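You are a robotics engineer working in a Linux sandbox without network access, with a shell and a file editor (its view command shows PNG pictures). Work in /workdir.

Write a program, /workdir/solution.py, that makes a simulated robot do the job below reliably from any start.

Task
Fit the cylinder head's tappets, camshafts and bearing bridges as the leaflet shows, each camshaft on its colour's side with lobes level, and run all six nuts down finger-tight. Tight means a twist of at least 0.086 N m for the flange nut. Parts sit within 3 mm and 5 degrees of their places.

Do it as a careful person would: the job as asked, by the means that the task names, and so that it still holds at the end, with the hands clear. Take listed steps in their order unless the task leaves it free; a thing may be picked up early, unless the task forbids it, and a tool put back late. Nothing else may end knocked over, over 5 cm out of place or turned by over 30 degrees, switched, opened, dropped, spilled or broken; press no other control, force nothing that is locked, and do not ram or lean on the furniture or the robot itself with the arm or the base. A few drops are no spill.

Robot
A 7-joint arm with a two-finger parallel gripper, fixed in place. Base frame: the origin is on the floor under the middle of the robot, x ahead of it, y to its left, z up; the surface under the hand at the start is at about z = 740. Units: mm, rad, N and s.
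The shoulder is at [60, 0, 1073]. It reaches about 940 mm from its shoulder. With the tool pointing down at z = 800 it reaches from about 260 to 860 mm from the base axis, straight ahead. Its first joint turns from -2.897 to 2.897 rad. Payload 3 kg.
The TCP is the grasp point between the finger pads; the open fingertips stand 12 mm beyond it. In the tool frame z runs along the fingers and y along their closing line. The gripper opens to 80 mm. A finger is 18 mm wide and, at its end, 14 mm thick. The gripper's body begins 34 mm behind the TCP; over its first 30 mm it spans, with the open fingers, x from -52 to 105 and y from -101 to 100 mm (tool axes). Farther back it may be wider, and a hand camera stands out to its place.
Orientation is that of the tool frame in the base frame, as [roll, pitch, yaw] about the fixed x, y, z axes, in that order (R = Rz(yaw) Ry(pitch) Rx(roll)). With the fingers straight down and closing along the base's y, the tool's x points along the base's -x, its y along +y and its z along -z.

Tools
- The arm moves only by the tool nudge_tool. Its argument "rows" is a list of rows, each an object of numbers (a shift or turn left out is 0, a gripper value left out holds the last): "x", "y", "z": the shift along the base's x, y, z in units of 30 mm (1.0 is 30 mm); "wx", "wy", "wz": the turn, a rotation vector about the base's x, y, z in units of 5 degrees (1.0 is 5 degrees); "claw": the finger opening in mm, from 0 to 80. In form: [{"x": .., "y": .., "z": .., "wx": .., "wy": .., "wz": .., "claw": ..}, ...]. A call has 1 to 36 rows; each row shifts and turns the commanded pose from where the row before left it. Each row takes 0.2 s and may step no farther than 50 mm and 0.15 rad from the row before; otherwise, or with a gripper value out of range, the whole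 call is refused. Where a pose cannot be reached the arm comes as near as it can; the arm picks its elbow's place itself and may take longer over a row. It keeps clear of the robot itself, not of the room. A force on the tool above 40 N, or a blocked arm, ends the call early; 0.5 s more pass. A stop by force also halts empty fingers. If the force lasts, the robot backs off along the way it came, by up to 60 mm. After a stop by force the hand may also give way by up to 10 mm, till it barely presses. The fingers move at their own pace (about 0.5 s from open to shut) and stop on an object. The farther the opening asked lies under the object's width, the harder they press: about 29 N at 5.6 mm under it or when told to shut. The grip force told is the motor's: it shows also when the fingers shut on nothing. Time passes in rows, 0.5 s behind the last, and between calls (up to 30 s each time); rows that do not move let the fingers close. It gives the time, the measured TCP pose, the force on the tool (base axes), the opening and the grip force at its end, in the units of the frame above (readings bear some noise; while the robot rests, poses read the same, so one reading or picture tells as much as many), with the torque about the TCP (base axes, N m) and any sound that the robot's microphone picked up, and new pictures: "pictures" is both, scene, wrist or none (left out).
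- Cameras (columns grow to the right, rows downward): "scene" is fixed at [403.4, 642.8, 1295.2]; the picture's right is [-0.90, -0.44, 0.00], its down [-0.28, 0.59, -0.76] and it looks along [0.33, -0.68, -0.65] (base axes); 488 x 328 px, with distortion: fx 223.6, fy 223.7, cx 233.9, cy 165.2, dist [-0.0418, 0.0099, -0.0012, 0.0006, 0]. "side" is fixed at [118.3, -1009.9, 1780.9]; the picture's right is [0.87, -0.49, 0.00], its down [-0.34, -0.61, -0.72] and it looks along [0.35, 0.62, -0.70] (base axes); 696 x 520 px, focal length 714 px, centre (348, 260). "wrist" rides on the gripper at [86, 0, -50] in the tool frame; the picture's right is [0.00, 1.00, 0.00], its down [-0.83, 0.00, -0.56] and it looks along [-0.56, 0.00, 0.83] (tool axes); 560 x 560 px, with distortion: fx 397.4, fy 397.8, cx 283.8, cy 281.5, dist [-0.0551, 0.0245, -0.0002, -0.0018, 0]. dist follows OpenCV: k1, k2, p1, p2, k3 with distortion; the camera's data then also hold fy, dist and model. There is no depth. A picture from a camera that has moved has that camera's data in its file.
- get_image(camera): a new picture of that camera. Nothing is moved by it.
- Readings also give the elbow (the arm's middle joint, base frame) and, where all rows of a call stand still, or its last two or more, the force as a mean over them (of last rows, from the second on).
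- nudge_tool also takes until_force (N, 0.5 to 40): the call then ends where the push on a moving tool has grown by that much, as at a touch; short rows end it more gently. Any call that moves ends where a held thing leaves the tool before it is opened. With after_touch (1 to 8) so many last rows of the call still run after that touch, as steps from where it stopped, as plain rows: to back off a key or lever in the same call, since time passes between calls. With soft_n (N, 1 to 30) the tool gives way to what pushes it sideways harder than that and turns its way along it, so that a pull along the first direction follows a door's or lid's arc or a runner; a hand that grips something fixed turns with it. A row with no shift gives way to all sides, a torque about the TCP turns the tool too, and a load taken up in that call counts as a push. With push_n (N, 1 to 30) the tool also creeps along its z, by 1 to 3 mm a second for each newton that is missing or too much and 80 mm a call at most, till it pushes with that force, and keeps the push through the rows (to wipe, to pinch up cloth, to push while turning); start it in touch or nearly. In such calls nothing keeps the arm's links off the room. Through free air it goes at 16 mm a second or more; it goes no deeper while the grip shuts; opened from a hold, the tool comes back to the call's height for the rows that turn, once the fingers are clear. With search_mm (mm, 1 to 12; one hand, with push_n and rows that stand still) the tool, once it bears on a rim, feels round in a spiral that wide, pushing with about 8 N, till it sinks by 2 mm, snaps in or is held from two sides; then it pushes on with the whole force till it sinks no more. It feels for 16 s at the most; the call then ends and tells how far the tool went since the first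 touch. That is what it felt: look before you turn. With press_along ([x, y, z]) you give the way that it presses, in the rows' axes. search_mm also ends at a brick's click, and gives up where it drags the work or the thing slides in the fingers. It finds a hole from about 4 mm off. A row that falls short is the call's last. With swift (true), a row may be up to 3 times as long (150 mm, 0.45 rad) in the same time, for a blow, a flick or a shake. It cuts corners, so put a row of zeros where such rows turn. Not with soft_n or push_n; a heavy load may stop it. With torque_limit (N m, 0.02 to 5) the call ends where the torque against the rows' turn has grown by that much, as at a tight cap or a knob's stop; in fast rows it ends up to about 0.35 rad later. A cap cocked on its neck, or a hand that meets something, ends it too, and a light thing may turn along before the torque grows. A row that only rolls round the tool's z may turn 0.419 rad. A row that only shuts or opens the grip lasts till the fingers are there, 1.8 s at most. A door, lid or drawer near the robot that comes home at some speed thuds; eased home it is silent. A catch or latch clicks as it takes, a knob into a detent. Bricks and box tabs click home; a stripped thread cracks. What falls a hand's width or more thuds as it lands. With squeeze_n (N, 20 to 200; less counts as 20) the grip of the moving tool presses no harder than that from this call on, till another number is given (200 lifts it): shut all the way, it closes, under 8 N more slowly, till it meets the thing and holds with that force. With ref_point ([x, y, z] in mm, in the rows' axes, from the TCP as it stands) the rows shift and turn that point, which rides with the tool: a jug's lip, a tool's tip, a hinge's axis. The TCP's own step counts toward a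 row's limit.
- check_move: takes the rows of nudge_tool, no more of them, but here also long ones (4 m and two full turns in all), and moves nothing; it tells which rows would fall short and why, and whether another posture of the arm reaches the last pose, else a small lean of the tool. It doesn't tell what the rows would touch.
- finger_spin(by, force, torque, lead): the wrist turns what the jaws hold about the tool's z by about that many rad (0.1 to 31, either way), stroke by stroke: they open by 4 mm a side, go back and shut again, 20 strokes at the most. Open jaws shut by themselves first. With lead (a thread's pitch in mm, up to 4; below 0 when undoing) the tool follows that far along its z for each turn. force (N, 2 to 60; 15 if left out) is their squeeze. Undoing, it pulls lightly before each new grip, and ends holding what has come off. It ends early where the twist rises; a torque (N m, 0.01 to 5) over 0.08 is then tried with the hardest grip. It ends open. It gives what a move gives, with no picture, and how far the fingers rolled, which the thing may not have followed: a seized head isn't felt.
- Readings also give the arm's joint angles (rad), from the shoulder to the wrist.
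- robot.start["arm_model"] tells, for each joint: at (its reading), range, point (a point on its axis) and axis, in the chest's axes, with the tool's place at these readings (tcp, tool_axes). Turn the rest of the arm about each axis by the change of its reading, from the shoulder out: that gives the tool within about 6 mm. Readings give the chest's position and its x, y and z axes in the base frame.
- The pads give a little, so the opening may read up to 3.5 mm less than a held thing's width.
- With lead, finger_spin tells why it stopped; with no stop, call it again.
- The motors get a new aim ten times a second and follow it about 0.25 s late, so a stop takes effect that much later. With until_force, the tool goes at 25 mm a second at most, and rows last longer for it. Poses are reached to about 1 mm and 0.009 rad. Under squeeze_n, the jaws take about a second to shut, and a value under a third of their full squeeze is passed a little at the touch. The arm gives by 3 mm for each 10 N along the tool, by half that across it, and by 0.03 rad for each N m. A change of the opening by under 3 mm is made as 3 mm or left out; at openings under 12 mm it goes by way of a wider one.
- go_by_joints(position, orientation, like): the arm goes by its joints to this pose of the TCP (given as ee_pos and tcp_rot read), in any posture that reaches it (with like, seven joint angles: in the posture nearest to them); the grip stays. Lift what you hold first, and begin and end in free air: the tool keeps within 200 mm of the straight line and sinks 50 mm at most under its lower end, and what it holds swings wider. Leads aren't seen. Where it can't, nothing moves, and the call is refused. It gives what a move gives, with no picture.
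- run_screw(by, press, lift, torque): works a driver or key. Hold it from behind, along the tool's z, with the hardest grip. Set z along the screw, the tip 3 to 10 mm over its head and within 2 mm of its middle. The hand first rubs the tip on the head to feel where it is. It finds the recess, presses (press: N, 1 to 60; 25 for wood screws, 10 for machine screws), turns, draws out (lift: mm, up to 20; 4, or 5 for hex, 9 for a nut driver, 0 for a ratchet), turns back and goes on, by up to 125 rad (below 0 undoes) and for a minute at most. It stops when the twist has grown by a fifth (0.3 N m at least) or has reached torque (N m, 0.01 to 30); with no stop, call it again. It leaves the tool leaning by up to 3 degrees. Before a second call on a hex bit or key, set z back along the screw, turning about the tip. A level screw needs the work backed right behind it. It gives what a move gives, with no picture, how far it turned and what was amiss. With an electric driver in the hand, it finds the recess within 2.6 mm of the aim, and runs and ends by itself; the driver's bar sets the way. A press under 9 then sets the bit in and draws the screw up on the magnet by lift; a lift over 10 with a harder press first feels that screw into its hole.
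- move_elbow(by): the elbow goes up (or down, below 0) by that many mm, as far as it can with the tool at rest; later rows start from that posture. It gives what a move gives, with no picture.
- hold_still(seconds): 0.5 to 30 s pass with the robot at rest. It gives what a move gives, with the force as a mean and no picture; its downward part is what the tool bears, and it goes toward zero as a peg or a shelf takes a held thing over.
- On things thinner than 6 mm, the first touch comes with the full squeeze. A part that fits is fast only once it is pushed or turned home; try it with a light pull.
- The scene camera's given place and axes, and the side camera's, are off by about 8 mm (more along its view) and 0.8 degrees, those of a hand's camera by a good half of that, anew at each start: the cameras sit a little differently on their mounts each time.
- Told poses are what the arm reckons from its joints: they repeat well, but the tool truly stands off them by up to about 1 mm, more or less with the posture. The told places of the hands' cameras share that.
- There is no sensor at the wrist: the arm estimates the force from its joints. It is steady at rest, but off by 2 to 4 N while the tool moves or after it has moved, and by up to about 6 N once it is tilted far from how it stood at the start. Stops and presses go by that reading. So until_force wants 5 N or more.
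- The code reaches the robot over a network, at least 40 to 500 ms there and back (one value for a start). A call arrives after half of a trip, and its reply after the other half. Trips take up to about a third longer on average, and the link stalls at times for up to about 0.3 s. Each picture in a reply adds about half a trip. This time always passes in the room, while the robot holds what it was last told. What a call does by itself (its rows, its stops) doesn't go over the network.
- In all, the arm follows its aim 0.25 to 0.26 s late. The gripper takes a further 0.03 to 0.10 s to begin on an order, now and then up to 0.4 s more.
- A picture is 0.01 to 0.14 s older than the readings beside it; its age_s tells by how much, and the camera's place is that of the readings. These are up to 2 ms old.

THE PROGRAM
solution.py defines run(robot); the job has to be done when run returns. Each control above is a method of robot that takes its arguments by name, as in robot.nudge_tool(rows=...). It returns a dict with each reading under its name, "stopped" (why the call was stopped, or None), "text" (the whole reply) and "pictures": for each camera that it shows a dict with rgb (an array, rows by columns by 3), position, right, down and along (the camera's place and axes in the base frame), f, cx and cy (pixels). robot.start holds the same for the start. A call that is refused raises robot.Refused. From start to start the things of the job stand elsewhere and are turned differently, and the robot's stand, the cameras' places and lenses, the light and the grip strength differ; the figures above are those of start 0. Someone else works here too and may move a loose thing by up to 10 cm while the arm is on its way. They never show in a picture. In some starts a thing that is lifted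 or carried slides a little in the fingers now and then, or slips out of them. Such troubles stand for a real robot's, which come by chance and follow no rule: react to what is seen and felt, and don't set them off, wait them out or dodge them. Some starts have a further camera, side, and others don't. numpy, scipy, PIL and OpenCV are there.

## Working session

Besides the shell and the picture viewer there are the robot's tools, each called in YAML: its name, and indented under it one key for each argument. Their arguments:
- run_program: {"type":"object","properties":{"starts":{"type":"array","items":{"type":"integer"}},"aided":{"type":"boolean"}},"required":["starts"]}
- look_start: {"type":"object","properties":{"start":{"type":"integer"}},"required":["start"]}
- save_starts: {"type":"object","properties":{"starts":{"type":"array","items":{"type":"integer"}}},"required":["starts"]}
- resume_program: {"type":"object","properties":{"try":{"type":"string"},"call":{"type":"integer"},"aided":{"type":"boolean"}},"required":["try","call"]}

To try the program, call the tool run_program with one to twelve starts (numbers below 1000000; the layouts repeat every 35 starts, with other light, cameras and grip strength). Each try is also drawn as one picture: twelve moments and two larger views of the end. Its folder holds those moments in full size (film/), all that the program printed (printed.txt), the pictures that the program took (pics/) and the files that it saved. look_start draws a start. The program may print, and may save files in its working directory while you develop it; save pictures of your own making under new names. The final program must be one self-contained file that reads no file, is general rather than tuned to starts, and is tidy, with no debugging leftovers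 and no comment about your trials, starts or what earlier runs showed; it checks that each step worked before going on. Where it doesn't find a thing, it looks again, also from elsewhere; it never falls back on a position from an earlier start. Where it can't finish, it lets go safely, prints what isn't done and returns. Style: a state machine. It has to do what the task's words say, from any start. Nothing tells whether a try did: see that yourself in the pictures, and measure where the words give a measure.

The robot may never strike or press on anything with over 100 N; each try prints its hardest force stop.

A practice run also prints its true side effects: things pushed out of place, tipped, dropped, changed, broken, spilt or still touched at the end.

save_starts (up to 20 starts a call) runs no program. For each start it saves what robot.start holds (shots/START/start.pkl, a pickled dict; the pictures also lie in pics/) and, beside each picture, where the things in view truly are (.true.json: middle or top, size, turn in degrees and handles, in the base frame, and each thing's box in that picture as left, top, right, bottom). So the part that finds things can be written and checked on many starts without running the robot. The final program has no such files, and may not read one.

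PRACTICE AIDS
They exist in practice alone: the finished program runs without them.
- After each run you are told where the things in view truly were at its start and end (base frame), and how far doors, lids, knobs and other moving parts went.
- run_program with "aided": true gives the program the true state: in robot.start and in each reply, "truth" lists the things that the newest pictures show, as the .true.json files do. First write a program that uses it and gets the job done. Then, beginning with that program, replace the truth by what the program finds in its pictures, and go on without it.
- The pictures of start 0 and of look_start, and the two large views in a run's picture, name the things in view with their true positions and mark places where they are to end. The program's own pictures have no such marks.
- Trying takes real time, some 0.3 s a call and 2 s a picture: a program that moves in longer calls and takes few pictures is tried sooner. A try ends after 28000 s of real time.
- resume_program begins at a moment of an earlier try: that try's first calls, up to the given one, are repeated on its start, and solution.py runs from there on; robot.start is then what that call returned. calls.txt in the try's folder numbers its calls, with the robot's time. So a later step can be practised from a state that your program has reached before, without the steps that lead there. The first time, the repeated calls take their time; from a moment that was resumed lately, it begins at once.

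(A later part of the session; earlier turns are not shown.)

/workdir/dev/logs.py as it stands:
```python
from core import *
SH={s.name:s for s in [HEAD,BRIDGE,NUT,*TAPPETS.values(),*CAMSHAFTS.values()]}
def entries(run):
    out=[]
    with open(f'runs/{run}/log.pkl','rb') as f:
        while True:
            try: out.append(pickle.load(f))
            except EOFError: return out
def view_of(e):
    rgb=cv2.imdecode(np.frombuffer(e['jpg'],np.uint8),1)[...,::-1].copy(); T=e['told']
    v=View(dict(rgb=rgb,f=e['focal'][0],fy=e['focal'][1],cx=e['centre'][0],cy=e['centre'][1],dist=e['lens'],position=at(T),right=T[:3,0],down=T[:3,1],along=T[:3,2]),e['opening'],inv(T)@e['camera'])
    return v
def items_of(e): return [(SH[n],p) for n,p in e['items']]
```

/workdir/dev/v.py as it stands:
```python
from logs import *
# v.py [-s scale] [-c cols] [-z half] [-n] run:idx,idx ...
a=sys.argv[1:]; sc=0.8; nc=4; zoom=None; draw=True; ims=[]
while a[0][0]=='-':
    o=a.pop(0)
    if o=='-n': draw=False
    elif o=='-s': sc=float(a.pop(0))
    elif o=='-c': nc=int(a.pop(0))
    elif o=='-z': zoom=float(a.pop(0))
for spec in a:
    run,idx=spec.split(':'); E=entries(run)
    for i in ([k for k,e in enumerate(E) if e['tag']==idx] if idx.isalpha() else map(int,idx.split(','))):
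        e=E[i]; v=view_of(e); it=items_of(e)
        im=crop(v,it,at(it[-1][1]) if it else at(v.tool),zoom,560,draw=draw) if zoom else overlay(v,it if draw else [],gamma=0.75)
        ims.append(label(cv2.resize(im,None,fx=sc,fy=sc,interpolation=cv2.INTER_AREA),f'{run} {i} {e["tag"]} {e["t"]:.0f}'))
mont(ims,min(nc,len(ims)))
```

```bash
cd /workdir && grep -A1 "peek" runs/042_start517/notes.txt | grep "#" | awk '$1>285 && $1<640' | tr '\n' ';'; ./n 042_start517 573 630 200 | grep -v '^[0-9]* *#' | head -12;  grep -v '  #' runs/042_start518/notes.txt | grep -A9 "push c" | grep -v == | cut -c1-140 | head -8; I=$(grep -A1 "peek" runs/042_start517/notes.txt | grep "#" | awk '$1>285 && $1<610 {print $3}' | sed -n '1p;5p' | tr '\n' ','); python3 dev/v.py -s 1 -c 2 042_start517:${I%,}
```

```text
290   # 79 peek;324   # 83 peek;421   # 90 peek;508   # 97 peek;597   # 104 peek;573 examined s3.06 [-139.3 -32.6 -88.8] t0 | s1.66 [-106.9 -38.4 3.4] t90 | s1.62 [-100.5 -0.7 34.8] t1 | s1.55 [-103.3 -45.6 13. ] t90 | s1.50 [-99.4 0.7 58. ] t0
573 move bridge [-139.3 -32.6 -89. ] push c32.1 [-46.6 -30. -0. ] -> aside 0.0 [-141.3 -102.5 -89. ] [-1.7 -30. -0. ]
597 peek q0.79 [1.6 -0.1 0.9][-0. -0. -0.6]
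601 down 0.00 [0. -0. -0.3][-0.4 -0.3 0. ]
601 settled [0. -0. -0.3][-0.4 -0.3 0. ]
616 squared [0.731, -0.351, 0.017, 2.136, 0.002, 1.354, -0.784]
629 leads 
629 move bridge [-141.1 -95.7 -89. ] drag c9.4 [42.8 -0. -0. ] -> aside 0.0 [-141.4 -105.7 -89. ] [87.7 -0. -0. ]
291 move bridge [-144.6  -13.2  -89. ] push c19.2 [-36.4 -30.    0. ] -> aside 0.0 [-128.2 -122.   -89. ] [  8.6 -30.   -0. ]
298 peek q0.74 [-0.7  0.8  0.7][ 0.   0.  -0.9]
302 down 0.00 [-1.2  0.5 -1.3][-0.1  0.3 -0.3]
303 settled [ 0.8 -0.5 -0.1][-0.3  0.3 -0.3]
321 squared [0.883, -0.353, -0.016, 2.138, -0.007, 1.353, -0.775]
334   have nut 6 [254. -93.]1.37 [ 325. -112.]1.36 [ 268. -144.]1.35 [ 152. -206.]1.33 [187. -84.]1.33 [ 367. -167.]1.32 [ -85. -100.]1.02
```

View /workdir/pics/a.png

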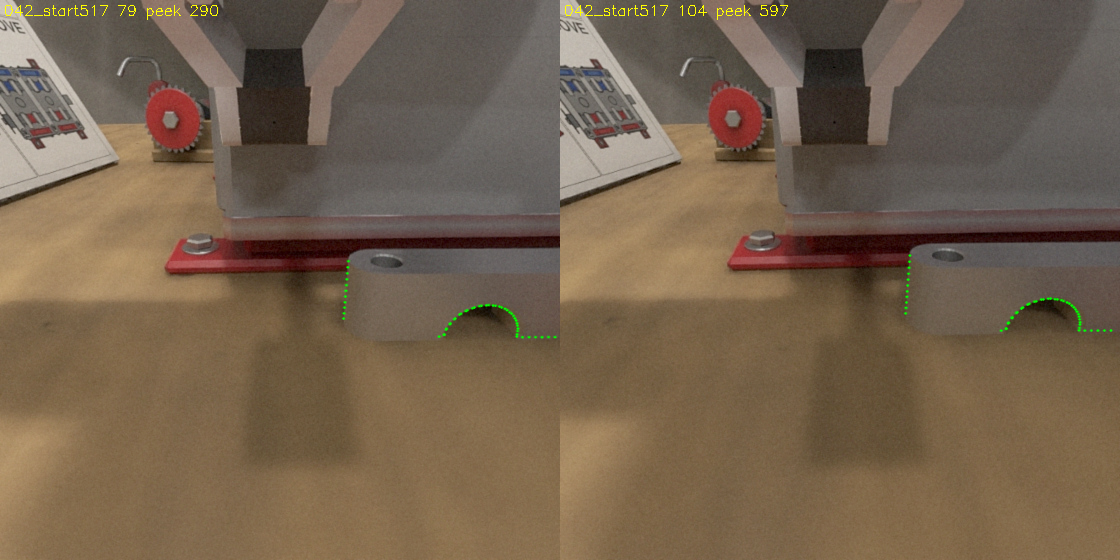

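```bash
cd /workdir && ls && wc -l src/*.py && cat src/d_arm.py
```

```text
all.txt
build.py
dev
ev
n
old
pics
rep
runs
shots
solution.py
src
start0
   170 src/a_geometry.py
   167 src/b_shapes.py
   368 src/c_vision.py
   281 src/d_arm.py
   268 src/e_kinds.py
   375 src/f_bench.py
   534 src/g_job.py
  2163 total
# ---------------------------------------------------------------- the arm and the room round it

DOWN = turn(np.pi * Y)


def hand(yaw, pitch=0.0, roll=0.0):
    """The tool pointing down with its camera looking towards yaw. A positive pitch lifts the camera's side."""
    return turn(yaw * Z) @ turn(np.array([roll, pitch, 0])) @ DOWN


def attitude(pose):
    """Yaw, pitch and roll of a tool pose, as `hand` takes them."""
    upright = pose @ DOWN
    quaternion = Rotation.from_matrix(upright[:3, :3]).as_quat()
    yaw = 2 * np.arctan2(quaternion[2], quaternion[3])
    roll, pitch, _ = turn_of(turn(-yaw * Z) @ upright)
    return wrap(yaw), pitch, roll


WRIST_JOINT = skin([Prism(ring(70, corners=12), -60, 0)], 12)


@cache
def hand_points(opening):
    fingers, body, wrist = hand_shape(opening)
    return np.r_[skin(fingers, 4), skin(body, 8), skin(wrist, 12)]


class Terrain:
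    """How high things stand at each place on the bench."""

    CELL = 2.0

    def __init__(self, bodies):
        """`bodies` are the corners of convex bodies."""
        spread = np.concatenate(bodies or [X[None]])[:, :2]
        self.origin = spread.min(0) - 30
        self.heights = np.full(((np.ptp(spread, axis=0) + 60) / self.CELL).astype(int), TABLE - 1, np.float32)
        self.grown = {0: self.heights}
        layers = []
        for corners in bodies:
            levels = np.linspace(corners[:, 2].mean(), corners[:, 2].max(), 6)
            layers += [(top, corners[corners[:, 2] >= bottom]) for bottom, top in zip([0, *levels[1:-1]], levels[1:])]
        for top, corners in sorted(layers, key=lambda layer: layer[0]):
            outline = cv2.convexHull(np.ascontiguousarray(self.cells(corners)[:, ::-1]))
            cv2.fillConvexPoly(self.heights, outline, float(top))

    def cells(self, points):
        cells = np.rint((points[..., :2] - self.origin) / self.CELL).astype(np.int32)
        return np.clip(cells, 0, np.array(self.heights.shape, np.int32) - 1)

    def height(self, points, berth=0):
        if berth not in self.grown:
            disc = cv2.getStructuringElement(cv2.MORPH_ELLIPSE, (2 * int(berth / self.CELL) + 1,) * 2)
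            self.grown[berth] = cv2.dilate(self.heights, disc)
        cells = self.cells(points)
        return self.grown[berth][cells[..., 0], cells[..., 1]]

    def headroom(self, points, berth):
        """How far points could sink before they come onto something that is within `berth` sideways."""
        return (points[:, 2] - self.height(points, berth)).min()

    def in_sight(self, point, eye):
        line = point + np.linspace(0, 1, 150)[1:, None] * (eye - point)
        return self.headroom(line[norm(line - point, axis=1) > 22], 2) > 0


class Arm:
    """Moves the tool between poses and keeps the pose last asked for."""

    LONGEST, SHORTEST = 714, 222
    UPPER_ARM, FOREARM, CRANK = 327, 393, 0.21    # the forearm's last joint points more steeply down by CRANK

    def __init__(self, robot):
        self.robot, self.reply = robot, robot.start
        self.shoulder = (np.array(robot.start['chest position'])
                         + np.array(robot.start['arm_model']['point'][0]) @ np.array(robot.start['chest axes']))
        self.aim = self.measured()

    def measured(self):
        rotation = Rotation.from_euler('xyz', self.reply['tcp_rot'])
        return shift(*self.reply['ee_pos']) @ turn(rotation.as_rotvec())

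    @property
    def opening(self):
        return self.reply['gripper_width']

    def twist(self, pose):
        """How far the last joint is from the middle of its range at a pose."""
        return wrap(attitude(pose)[0] - heading(at(pose) - self.shoulder) - 45 * DEG)

    def wrist(self, pose):
        """Where the forearm ends at a pose."""
        axis = pose[:3, 2]
        behind = at(pose) - 207 * axis
        return behind + 88 * unit(np.cross(axis, np.cross(self.shoulder - behind, axis)))

    def stretch(self, pose, rising=False):
        """How far the wrist is from the shoulder at a pose, or how near it comes as the tool rises from there."""
        way = self.wrist(pose) - self.shoulder
        return norm(way[:2] if rising and way[2] < 0 else way)

    def bulk(self, pose, points):
        """The tool's `points` at a pose, with those of the wrist joint."""
        return np.r_[carried(pose, points), self.wrist(pose) + WRIST_JOINT]

    def awry(self, pose):
        """By how many degrees the hand leans too far sideways for the wrist's bend. The elbow would swing out."""
        way, axis = self.wrist(pose) - self.shoulder, pose[:3, 2]
        reach, out = norm(way), unit(way * (1, 1, 0))
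        corner = np.arccos((self.FOREARM ** 2 + reach ** 2 - self.UPPER_ARM ** 2) / (2 * self.FOREARM * reach))
        bend = np.arcsin(way[2] / reach) - corner - self.CRANK - np.arctan2(axis[2], axis @ out)
        return max(0, np.arcsin(abs(axis[1] * out[0] - axis[0] * out[1])) - max(bend, 8 * DEG)) / DEG

    def strain(self, pose):
        """0 at an easy pose, growing towards the arm's limits, and infinite beyond them."""
        stretch, twist = self.stretch(pose), abs(self.twist(pose))
        if not self.SHORTEST < stretch < self.LONGEST or twist > 148 * DEG:
            return np.inf
        return (max(0, stretch - self.LONGEST + 25) / 25 + max(0, self.SHORTEST + 60 - stretch) / 60
                + max(0, twist / DEG - 120) / 28 + 0.8 * self.awry(pose))

    @staticmethod
    def rows(start, poses, stride, swing):
        rows = []
        for pose in poses:
            way, rotation = at(pose) - at(start), turn_of(pose @ inv(start))
            count = int(max(norm(way) / stride, norm(rotation) / swing)) + 1
            steps = np.r_[way / 30, rotation / (5 * DEG)] / count
            rows += [dict(zip(('x', 'y', 'z', 'wx', 'wy', 'wz'), map(float, steps))) for _ in range(count)]
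            start = pose
        return rows

    def reaches(self, poses):
        """Asks the robot whether it can go through these poses."""
        poses = poses[::-(1 + len(poses) // 30)][::-1]
        return not self.robot.check_move(rows=self.rows(self.aim, poses, 4000, 1.5)).get('would fall short')

    def follow(self, poses, stride=30, claw=None, **options):
        """Goes through poses by rows of at most `stride`. Returns whether it came to the last one."""
        rows = self.rows(self.aim, poses, stride, 0.145)
        if claw is not None:
            rows[0]['claw'] = float(claw)
        self.aim = poses[-1]
        for first in range(0, len(rows), 36):
            self.reply = self.robot.nudge_tool(rows=rows[first:first + 36], **options)
            if self.reply['stopped']:
                break
        there = self.measured()
        if self.reply['stopped'] or not alike(there, self.aim, 6, 0.04):
            self.aim = there
            return False
        return True

    def feel(self, goal, force, stride, enough):
        """Goes straight to a pose, or till it touches something. Returns how far short of the pose it stays.

        A touch farther off than `enough` is tried again, as the arm's estimate of the force may err.
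        """
        short = norm(at(goal) - at(self.aim))
        for _ in range(3):
            if self.follow([goal], stride, until_force=force):
                return 0.0
            before, short = short, norm(at(goal) - at(self.aim))
            if short < enough or before - short < 1.5 or 'left the tool' in (self.reply['stopped'] or ''):
                break
        return short

    def settle(self, goal):
        """Takes out what the tool has stayed off a pose, unless something is in the way."""
        error = at(goal) - at(self.measured())
        if norm(error) > 0.8:
            self.follow([shift(*error) @ self.aim], 2, until_force=6)

    def rise(self, height, stride=30, **options):
        return self.follow([shift(z=height) @ self.aim], stride, **options)

    def grip(self, opening):
        self.reply = self.robot.nudge_tool(rows=[{'claw': float(opening)}])
        return self.opening

    def press(self, force, **options):
        self.reply = self.robot.nudge_tool(rows=[{'z': 0.0}] * 5, push_n=force, press_along=[0, 0, -1], **options)
        self.aim = self.measured()

    def spin(self, **options):
        """Turns what is between the fingers, stroke by stroke. Returns how far they have rolled."""
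        self.reply = self.robot.finger_spin(**options)
        self.aim = self.measured()
        return self.reply['fingers rolled']

    def skewed(self):
        """Whether the elbow has drifted so far to one side that it hampers the arm."""
        return abs(self.reply['joint angles'][2]) > 0.8

    def flipped(self):
        """Whether the wrist has turned over, so that it can hardly bend."""
        return abs(self.reply['joint angles'][4]) > 1.9

    def unfold(self, terrain, points):
        """Leans and shifts the hand away from the robot's body, while it is too near to rise past the shoulder."""
        for _ in range(3):
            if self.stretch(self.aim, rising=True) > self.SHORTEST - 10:
                return
            out = unit((at(self.aim) - self.shoulder) * (1, 1, 0))
            side = np.cross(Z, out)
            steps = (shift(*20 * way) @ turn(lean * DEG * side, at(self.aim)) @ self.aim
                     for lean in (9, 0) for way in (out, 0 * out, side, -side, -Z))
            clear = (pose for pose in steps
                     if terrain.headroom(self.bulk(pose, points), 4) > 3 and self.reaches([pose]))
            for pose in islice(clear, 1):
                self.follow([pose], 10)

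    def square_up(self, terrain, points):
        """Goes up into free air, and there brings the elbow and the wrist back into their plain posture."""
        def free(bearing):
            return flat(*self.shoulder[:2], TABLE + 450, bearing) @ shift(450) @ hand(45 * DEG)

        bearings = heading(at(self.aim) - self.shoulder) + np.array([0, -0.6, 0.6, -1.1, 1.1])
        for bearing in bearings:
            way = self.route(free(bearing), terrain, points)
            if way and self.reaches(way) and self.follow(way):
                return self.swing_to(free(bearing), bearing)
        for _ in range(20 * self.flipped()):    # the hand leans over as it rises, so it goes step by step
            if at(self.aim)[2] > TABLE + 380:
                return self.swing_to(free(bearings[0]), bearings[0])
            self.rise(28, until_force=20)

    def swing_to(self, pose, bearing):
        """Goes through free air to a pose, with the elbow over the line from the shoulder to the hand."""
        with suppress(self.robot.Refused):
            self.reply = self.robot.go_by_joints(
                position=at(pose).tolist(), orientation=Rotation.from_matrix(pose[:3, :3]).as_euler('xyz').tolist(),
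                like=[float(wrap(bearing)), 0.0, 0.0, 2.0, 0.0, 1.1, -45 * DEG])
            self.aim = self.measured()

    def route(self, goal, terrain, points):
        """A way to a goal on which `points` (in the tool's frame) keep clear of the terrain, or None."""
        def spread(pose):
            out = at(pose) - self.shoulder
            return np.array([norm(out[:2]), heading(out), at(pose)[2], self.twist(pose), *attitude(pose)[1:]])

        def gathered(radius, bearing, z, twist, pitch, roll):
            position = self.shoulder + radius * np.array([np.cos(bearing), np.sin(bearing), 0])
            return shift(*position[:2], z) @ hand(twist + bearing + 45 * DEG, pitch, roll)

        first, last = spread(self.aim), spread(goal)
        wound = -self.reply['joint angles'][6] - 45 * DEG
        first[3] = wound + wrap(first[3] - wound)
        change = np.abs(last - first)
        length = norm(at(goal) - at(self.aim)) + 120 * (change[1] + change[3:].sum())
        shares = np.linspace(0, 1, 3 + int(length / 10))[:, None]
        least, ways = min(self.SHORTEST, self.stretch(self.aim), self.stretch(goal)) - 15, []
        for inward in (0, 70, 150, -70):
            way = first + shares * (last - first)
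            way[:, 0] -= inward * np.sin(np.pi * shares[:, 0])
            berths = np.where(np.minimum(shares, 1 - shares)[:, 0] * length < 15, 4, 14)
            way[:, 2] += [max(0, 12 - terrain.headroom(self.bulk(gathered(*stop), points), berth))
                          for stop, berth in zip(way, berths)]
            slopes = 1.2 * length * np.abs(shares - shares.T)
            way[:, 2] = (ndimage.maximum_filter1d(way[:, 2], 3) - slopes).max(1)
            poses = [gathered(*stop) for stop in way]
            if all(least < self.stretch(pose) < self.LONGEST + 4 for pose in poses):
                ways.append((way[:, 2].max() + abs(inward), inward, poses))
                if way[:, 2].max() < max(first[2], last[2]) + 60:
                    break
        return self.thinned(min(ways)[2] + [goal]) if ways else None

    def thinned(self, poses):
        """Leaves out the poses that lie on the straight way between their neighbours."""
        track = np.array([np.r_[at(pose), 100 * pose[:3, 0], 100 * pose[:3, 2]] for pose in [self.aim] + poses])
        kept, start = [], 0
        for end in range(2, len(track)):
            chord, between = track[end] - track[start], track[start + 1:end] - track[start]
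            aside = between - np.clip(between @ chord / (chord @ chord + 1e-9), 0, 1)[:, None] * chord
            if norm(aside, axis=1).max() > 3:
                start = end - 1
                kept.append(poses[start - 1])
        return kept + poses[-1:]
```

```bash
cd /workdir && cat src/e_kinds.py
```

```text
# ---------------------------------------------------------------- how each kind of part is handled

@dataclass(eq=False)
class Grasp:
    """The tool's pose in a part's frame, and its use: 'fit', 'aside', 'drag', 'push', 'wipe', 'tip' or 'roll'."""
    tool: np.ndarray
    cost: float
    use: str = 'fit'
    rest: np.ndarray = None    # the pose over the bench in which it puts the part down, if that isn't as laid out
    tilt: float = 0.0          # how many degrees from upright the part then comes to lie
    slack: float = 0.0         # how much wider or narrower than usual the part may be between the fingers
    bulge: float = 0.0         # how much wider than usual it is sure to be

    @property
    def shut(self):
        """Whether the part is only touched, with the fingers shut."""
        return self.use in ('push', 'wipe', 'tip')


@dataclass(eq=False)
class Kind:
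    shape: Shape
    rest: float          # height of its origin over the bench as it is laid out
    face: float          # height over its origin of the plane in which it is sought
    width: float         # between the fingers
    play: float          # how much wider the fingers open to take it
    turns: np.ndarray    # yaws that map it onto itself
    yaws: np.ndarray     # yaws at which it is sought
    step: float          # cell size at which it is sought
    score: float         # the least match that counts
    sure: float          # the least share of its edges that a close picture has to show
    certain: float       # the least score that close pictures have to give a fallen part
    peek: float          # height over the grasp from which it is measured
    entry: float         # height over its seat at which it begins to engage
    drop: float          # height over its seat from which it may be let go
    lodged: float        # height over its seat under which it has surely gone in
    push: float          # the force with which it is put in
    slew: float          # how far its yaw may be off when it has been seen from afar
    sway: tuple          # how far it tends to shift and turn in the fingers, in the tool's axes
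    rattle: tuple        # how far it can shift and turn in its seat
    grasps: list
    rescues: list        # further grasps, for a part that has fallen
    stances: list        # how it may lie when it has fallen; for a long part, how each of two marks on it may
    marks: np.ndarray = None    # where these marks are
    rolls: tuple = (0,)         # by how many degrees a long part may have rolled about them
    lies: list = None           # the poses over the bench in which a long part rests

    @property
    def name(self):
        return self.shape.name

    @property
    def long(self):
        return self.marks is not None

    @property
    def rolls_in_seat(self):
        return any(grasp.use == 'roll' for grasp in self.grasps)

    def is_in(self, off, distance, degrees):
        """Whether a part that is off its seat by a pose is within a distance and an angle of it, a roll apart."""
        axis = 0 if self.rolls_in_seat else 2
        return norm(at(off)) < distance and off[axis, axis] > np.cos(degrees * DEG) and off[2, 2] > np.cos(25 * DEG)

    def to_take(self, grasp):
        return 0 if grasp.shut else self.width + grasp.bulge + self.play + grasp.slack

    def to_leave(self, grasp):
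        return 0 if grasp.shut else self.width + grasp.bulge + 6 + grasp.slack

    def onward(self, tilt):
        """The plain grasp on an upright part, or those that turn a tilted one nearer to upright."""
        righting = [grasp for grasp in self.grasps + self.rescues if tilt - 100 < grasp.tilt <= max(0, tilt - 16)]
        return righting if tilt else self.grasps[:1]

    def lifts(self, tilt):
        """The handiest grasps that lift a part as it lies."""
        lifts = [grasp for grasp in self.grasps + self.rescues if grasp.tilt == tilt and grasp.use in ('fit', 'aside')]
        return [grasp for grasp in lifts if grasp.cost <= lifts[0].cost + 2]

    def settled(self, pose, level):
        """The nearest pose in which the part rests on the bench."""
        lies = self.lies or [stance.pose @ turn((heading(stance.pose[2]) - heading(pose[2])) * Z)
                             for stance in self.stances]
        lie = max(lies, key=lambda lie: lie[2, :3] @ pose[2, :3])
        lean = np.cross(pose[:3, :3] @ lie[2, :3], Z)
        return shift(z=level + lie[2, 3] - at(pose)[2]) @ turn(unit(lean) * np.arcsin(norm(lean)), at(pose)) @ pose

    def through(self, first, second):
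        """The poses of a long part whose marks are at about two points."""
        way, middle = unit(second - first), (first + second) / 2
        level = flat(*middle, heading(way) - heading(self.marks[1] - self.marks[0])) @ shift(*-self.marks.mean(0))
        sloped = turn(np.arcsin(way[2]) * unit(np.cross(way, Z)), middle) @ level
        return [shift(*slip * way) @ turn(roll * DEG * way, middle) @ sloped
                for roll in self.rolls for slip in (0, -7, 7)]


def lean_cost(degrees):
    return abs(degrees) / 12 + (degrees / 25) ** 2


def tipped(height, degrees):
    return shift(z=height) @ turn(degrees * DEG * Y)


def turning_grasps(shape, lying, upside_down, back, ahead, slack):
    """Grasps on a round part that lies on its side or upside down.

    Those that lean far enough put it down a quarter turn nearer to upright, leaning the other way. The others
    only move it. The TCP stays `back` from the part's middle, and is `ahead` of it towards the top of a lying part.
    """
    def lowest(tool):
        return carried(tool, hand_points(40))[:, 2].min() - 1.5

    def hold(stance, yaw, pitch, x=0):
        tool = shift(x, 0, stance[2, 3]) @ hand(yaw * DEG, pitch * DEG) @ shift(z=-back)
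        return inv(stance) @ shift(z=max(0, -lowest(tool))) @ tool

    grasps = []
    for stance, tilt, x in ((lying, 90, ahead), (upside_down, 180, 0)):
        for yaw, pitch, after in ((0, 46, -31), (0, 50, -27), (180, -28, 49), (180, -32, 45)):
            tool, leaning = hold(stance, yaw, pitch, x), hand(yaw * DEG, after * DEG)
            pose = leaning @ inv(tool)
            floor = min(lowest(leaning), carried(pose, shape.corners)[:, 2].min())
            grasps.append(Grasp(tool, (tilt - 90) / 8, 'aside', shift(*-at(pose)[:2], -floor) @ pose, tilt - 90, slack))
        for yaw, pitch in product(range(0, 360, 30) if stance is lying else [0], (0, 15, -15, 30, -30, 44)):
            cost = tilt / 8 + (yaw % 180 > 0) + (yaw % 90 > 0)
            grasps.append(Grasp(hold(stance, yaw, pitch), cost, 'aside', stance, tilt, slack))
    return grasps


def tappet_kind(colour):
    shape, radius = TAPPETS[colour], BUCKET[colour]
    grasps = [Grasp(shift(z=13) @ hand(0, pitch * DEG), lean_cost(pitch), 'fit' if abs(pitch) < 20 else 'aside')
              for pitch in (0, 10, -10, 19, -19, 27, -27, 35, -35, 45)]
    crest = [2 * radius]
    side = {'dark': lattice([0], (-5, -2, 2, 5), crest), 'grey': lattice((-9, -5, 5, 9), (-5, 0, 5), crest),
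            'light': lattice((-6, 6), (-5, 0, 5), crest)}
    stances = [Stance(shape, tipped(13, 0), range(1), {colour: dots(3.5, 26)}),
               Stance(shape, tipped(13, 180), range(1), {'grey': dots(radius - 5, 26), 'light': dots(6, 26)})]
    stances += [Stance(shape, tipped(radius, tilt), range(0, 180, 15), side) for tilt in (90, -90)]
    return Kind(shape, rest=13, face=13, width=2 * radius, play=12, turns=np.arange(0, 360, 15) * DEG,
                yaws=np.zeros(1), step=1.5, score=1.05, sure=0.4, certain=1.75, peek=45, entry=18, drop=9, lodged=13,
                push=8, slew=0, sway=(2, 0.3, 1.5, 0.01, 0.05, 0), rattle=(0.5, 0.5, 3, 0.02, 0.02, 0),
                grasps=grasps, stances=stances,
                rescues=turning_grasps(shape, tipped(radius, 90), tipped(13, 180), back=7, ahead=0, slack=5))


def camshaft_kind(colour):
    def hold(roll, back, x=-48.6, yaw=180, pitch=0):
        return shift(x) @ turn(-roll * DEG * X) @ shift(z=back) @ hand(yaw * DEG, pitch * DEG)

    grasps, rescues = [], []
    for roll in (0, 6, -6, 12, -12, 18, -18):    # held across the second lobe it hangs in balance; by the shaft it tips
        bulge = 16 * np.cos(roll * DEG)
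        grasps += [Grasp(hold(roll, 2, -31) @ shift(y=(bulge - 8) / 2), lean_cost(roll), bulge=bulge),
                   Grasp(hold(roll, 2), lean_cost(roll) + 6)]
    for roll, pitch, (x, yaw) in product((0, 6, -6, 12, -12), (0, 14, -14), ((-49, 180), (49, 0))):
        grasps.append(Grasp(hold(roll, 2, x, yaw, pitch), lean_cost(roll) + lean_cost(pitch) + (x > 0), 'roll'))
    leans = (-10, 0), (-48.6, 0), (0, 22), (0, -22), (5, 36), (5, -30)
    for roll in range(-70, 290, 8):    # the long way round where the short one would stand it on a lobe's nose
        after = roll - np.clip(roll, -24, 24)
        rest = tipped(20.5, 3.8) @ turn(after * DEG * X)
        for (x, pitch), yaw, back in product(leans, (180, 0), (4, 8)):
            cost = abs(after) / 3 + lean_cost(pitch) + back / 4
            rescues.append(Grasp(hold(roll, back, x, yaw, pitch), cost, 'aside', rest, abs(after)))
    spots = {colour: lattice((-5, 0, 5), (-4, 4), [20]), 'grey': lattice((-4, 4), (-13, 13), [20])}
    return Kind(CAMSHAFTS[colour], rest=41.7, face=2, width=22, play=16, turns=np.zeros(1),
                yaws=np.arange(0, 360, 4) * DEG, step=2, score=0.55, sure=0.35, certain=1.9, peek=75, entry=16, drop=0,
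                lodged=2.5, push=10, slew=0.02, sway=(2, 0.3, 1.5, 0.15, 0.05, 0.01),
                rattle=(2, 0.5, 1.5, 0.08, 0.01, 0.003), grasps=grasps, rescues=rescues,
                stances=[Stance(BAND, shift(z=11), range(0, 180, 30), spots)],
                marks=lattice((-50, 50), [0], [0]), rolls=tuple(range(0, 360, 30)), lies=[shift(z=41.7)])


def bridge_kind():
    grasps = [Grasp(shift(0, y, 7) @ hand(np.pi / 2, pitch * DEG), lean_cost(pitch) + abs(y) / 15,
                    'fit' if abs(y) < 35 else 'drag')
              for y in (0, -15, 15, -30, -50, -62, -72) for pitch in (0, 12, -12, 22, -22, 32, -32, 44)]
    grasps += [Grasp(shift(0, -100, 6) @ hand(yaw, pitch * DEG), lean_cost(pitch) + 6, 'push')
               for yaw in (0, np.pi) for pitch in (0, -22, -30)]
    lies = [tipped(11, 0), tipped(9, 90), tipped(11, 180), tipped(9, 270)]
    rescues = []
    for lie, tilt, width, top in ((lies[1], 90, 22, 18), (lies[2], 180, 18, 22)):
        for yaw, pitch in ((0, -12), (np.pi, 12)):    # the fingertips' ends bear on one upper edge
            tool = shift(-width / 2, 0, top + 1) @ hand(yaw, pitch * DEG) @ shift(-5 * np.sign(pitch), 0, -12)
            rescues.append(Grasp(inv(lie) @ tool, 0, 'tip', tilt=tilt - 90))
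        for grasp, yaw in product(grasps, (0, np.pi)):    # it is moved like an upright one
            tool, use = flat(0, 0, 11, yaw) @ grasp.tool, 'aside' if grasp.use == 'fit' else grasp.use
            rescues.append(Grasp(inv(lie) @ tool, grasp.cost + 8, use, lie, tilt, bulge=width - 18))
    stances = [Stance(end, shift(z=half), range(0, 360, 24),
                      dict.fromkeys(('grey', 'light'), lattice((-5, 5), (8, 13), [2 * half])))
               for end, half in ((EYE, 11), (BUTT, 9))]
    return Kind(BRIDGE, rest=11, face=11, width=18, play=14, turns=np.array([0, np.pi]),
                yaws=np.arange(0, 180, 3) * DEG, step=2, score=1.1, sure=0.45, certain=2.2, peek=50, entry=31.5, drop=2,
                lodged=12, push=8, slew=0.03, sway=(2, 0.3, 1.5, 0.005, 0.006, 0.01),
                rattle=(0.7, 0.7, 2, 0.01, 0.01, 0.005), grasps=grasps, rescues=rescues, stances=stances,
                marks=lattice([0], STUDS, [0]), rolls=(0, 90, 180, 270), lies=lies)


def nut_kind():
    leans = [(pitch, 0) for pitch in (0, 12, -12, 22, -22, 31, -31, 44)] + [(-22, -6), (-32, -6), (31, 6), (46, 6)]
    grasps = [Grasp(flat(0, 0, 10.3, skew * DEG) @ shift(off) @ hand(0, pitch * DEG) @ shift(z=-0.05 * abs(pitch)),
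                    lean_cost(pitch) + abs(skew) / 15 + abs(off) / 2, 'aside' if pitch or skew else 'fit')
              for skew in (0, 10, -10, 20, -20, 30) for pitch, off in leans]
    lying, spots = tipped(7.4, 99) @ turn(30 * DEG * Z), {'dark': dots(5, 7), 'light': dots(15, 3)}
    stances = [Stance(NUT, tipped(6, 0), range(0, 60, 20), spots), Stance(NUT, tipped(6, 180), range(0, 60, 30), spots),
               Stance(NUT, lying, range(0, 360, 20), spots)]
    return Kind(NUT, rest=6, face=4, width=13, play=12, turns=np.arange(0, 360, 60) * DEG,
                yaws=np.arange(0, 60, 12) * DEG, step=1.2, score=1.0, sure=0.35, certain=2.0, peek=40, entry=9.5,
                drop=5, lodged=11, push=6, slew=0.3, sway=(1, 0.3, 1, 0.005, 0.03, 0.01),
                rattle=(0.5, 0.5, 3, 0, 0, 0.3), grasps=grasps, stances=stances,
                rescues=turning_grasps(NUT, lying, tipped(6, 180), back=0, ahead=5.5, slack=3))


TAPPET_KINDS = {colour: tappet_kind(colour) for colour in SIDES}
CAMSHAFT_KINDS = {colour: camshaft_kind(colour) for colour in SIDES}
BRIDGE_KIND, NUT_KIND = bridge_kind(), nut_kind()
KINDS = [*CAMSHAFT_KINDS.values(), BRIDGE_KIND, *TAPPET_KINDS.values(), NUT_KIND]


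@dataclass(eq=False)
class Seat:
    """Where a part belongs, in the head's frame, and in which step of the leaflet."""
    step: int
    kind: Kind
    pose: np.ndarray
    filled: bool = False
    failures: int = 0


@dataclass(eq=False)
class Part:
    """A loose part where it was last seen."""
    kind: Kind
    pose: np.ndarray
    score: float = 0.0       # how well it matched when it was sought
    measured: bool = False   # whether it has been seen from close by
    fallen: bool = False     # whether it may lie in any way
    seat: Seat = None        # the seat that it is partly in


def leaflet_seats():
    seats = [Seat(step, TAPPET_KINDS[colour], shift(x, SIDES[colour], -5))
             for step, colour in ((2, 'blue'), (3, 'red')) for x in BORES]
    seats += [Seat(4, CAMSHAFT_KINDS[colour], shift(0, y, WALL_TOP)) for colour, y in SIDES.items()]
    seats += [Seat(5, BRIDGE_KIND, shift(x, 0, WALL_TOP + 11)) for x in WALLS]
    return seats + [Seat(6, NUT_KIND, shift(x, y, WALL_TOP + 28)) for x in (0, -100, 100) for y in STUDS]


@dataclass(eq=False)
class Move:
    """A part's way from where it lies to its seat, or to a better place on the bench if there is no seat."""
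    cost: float
    part: Part
    grasp: Grasp
    pick: np.ndarray     # the tool's pose at the grasp
    place: np.ndarray    # the tool's pose at the end
    seat: Seat = None
    held: np.ndarray = field(init=False)    # the part's pose in the tool's frame
    goal: np.ndarray = field(init=False)    # the part's pose at the end
    bias: np.ndarray = field(init=False)    # from where the tool is to where it is told to be

    def __post_init__(self):
        self.held = inv(self.grasp.tool)
        self.goal = self.place @ self.held
```

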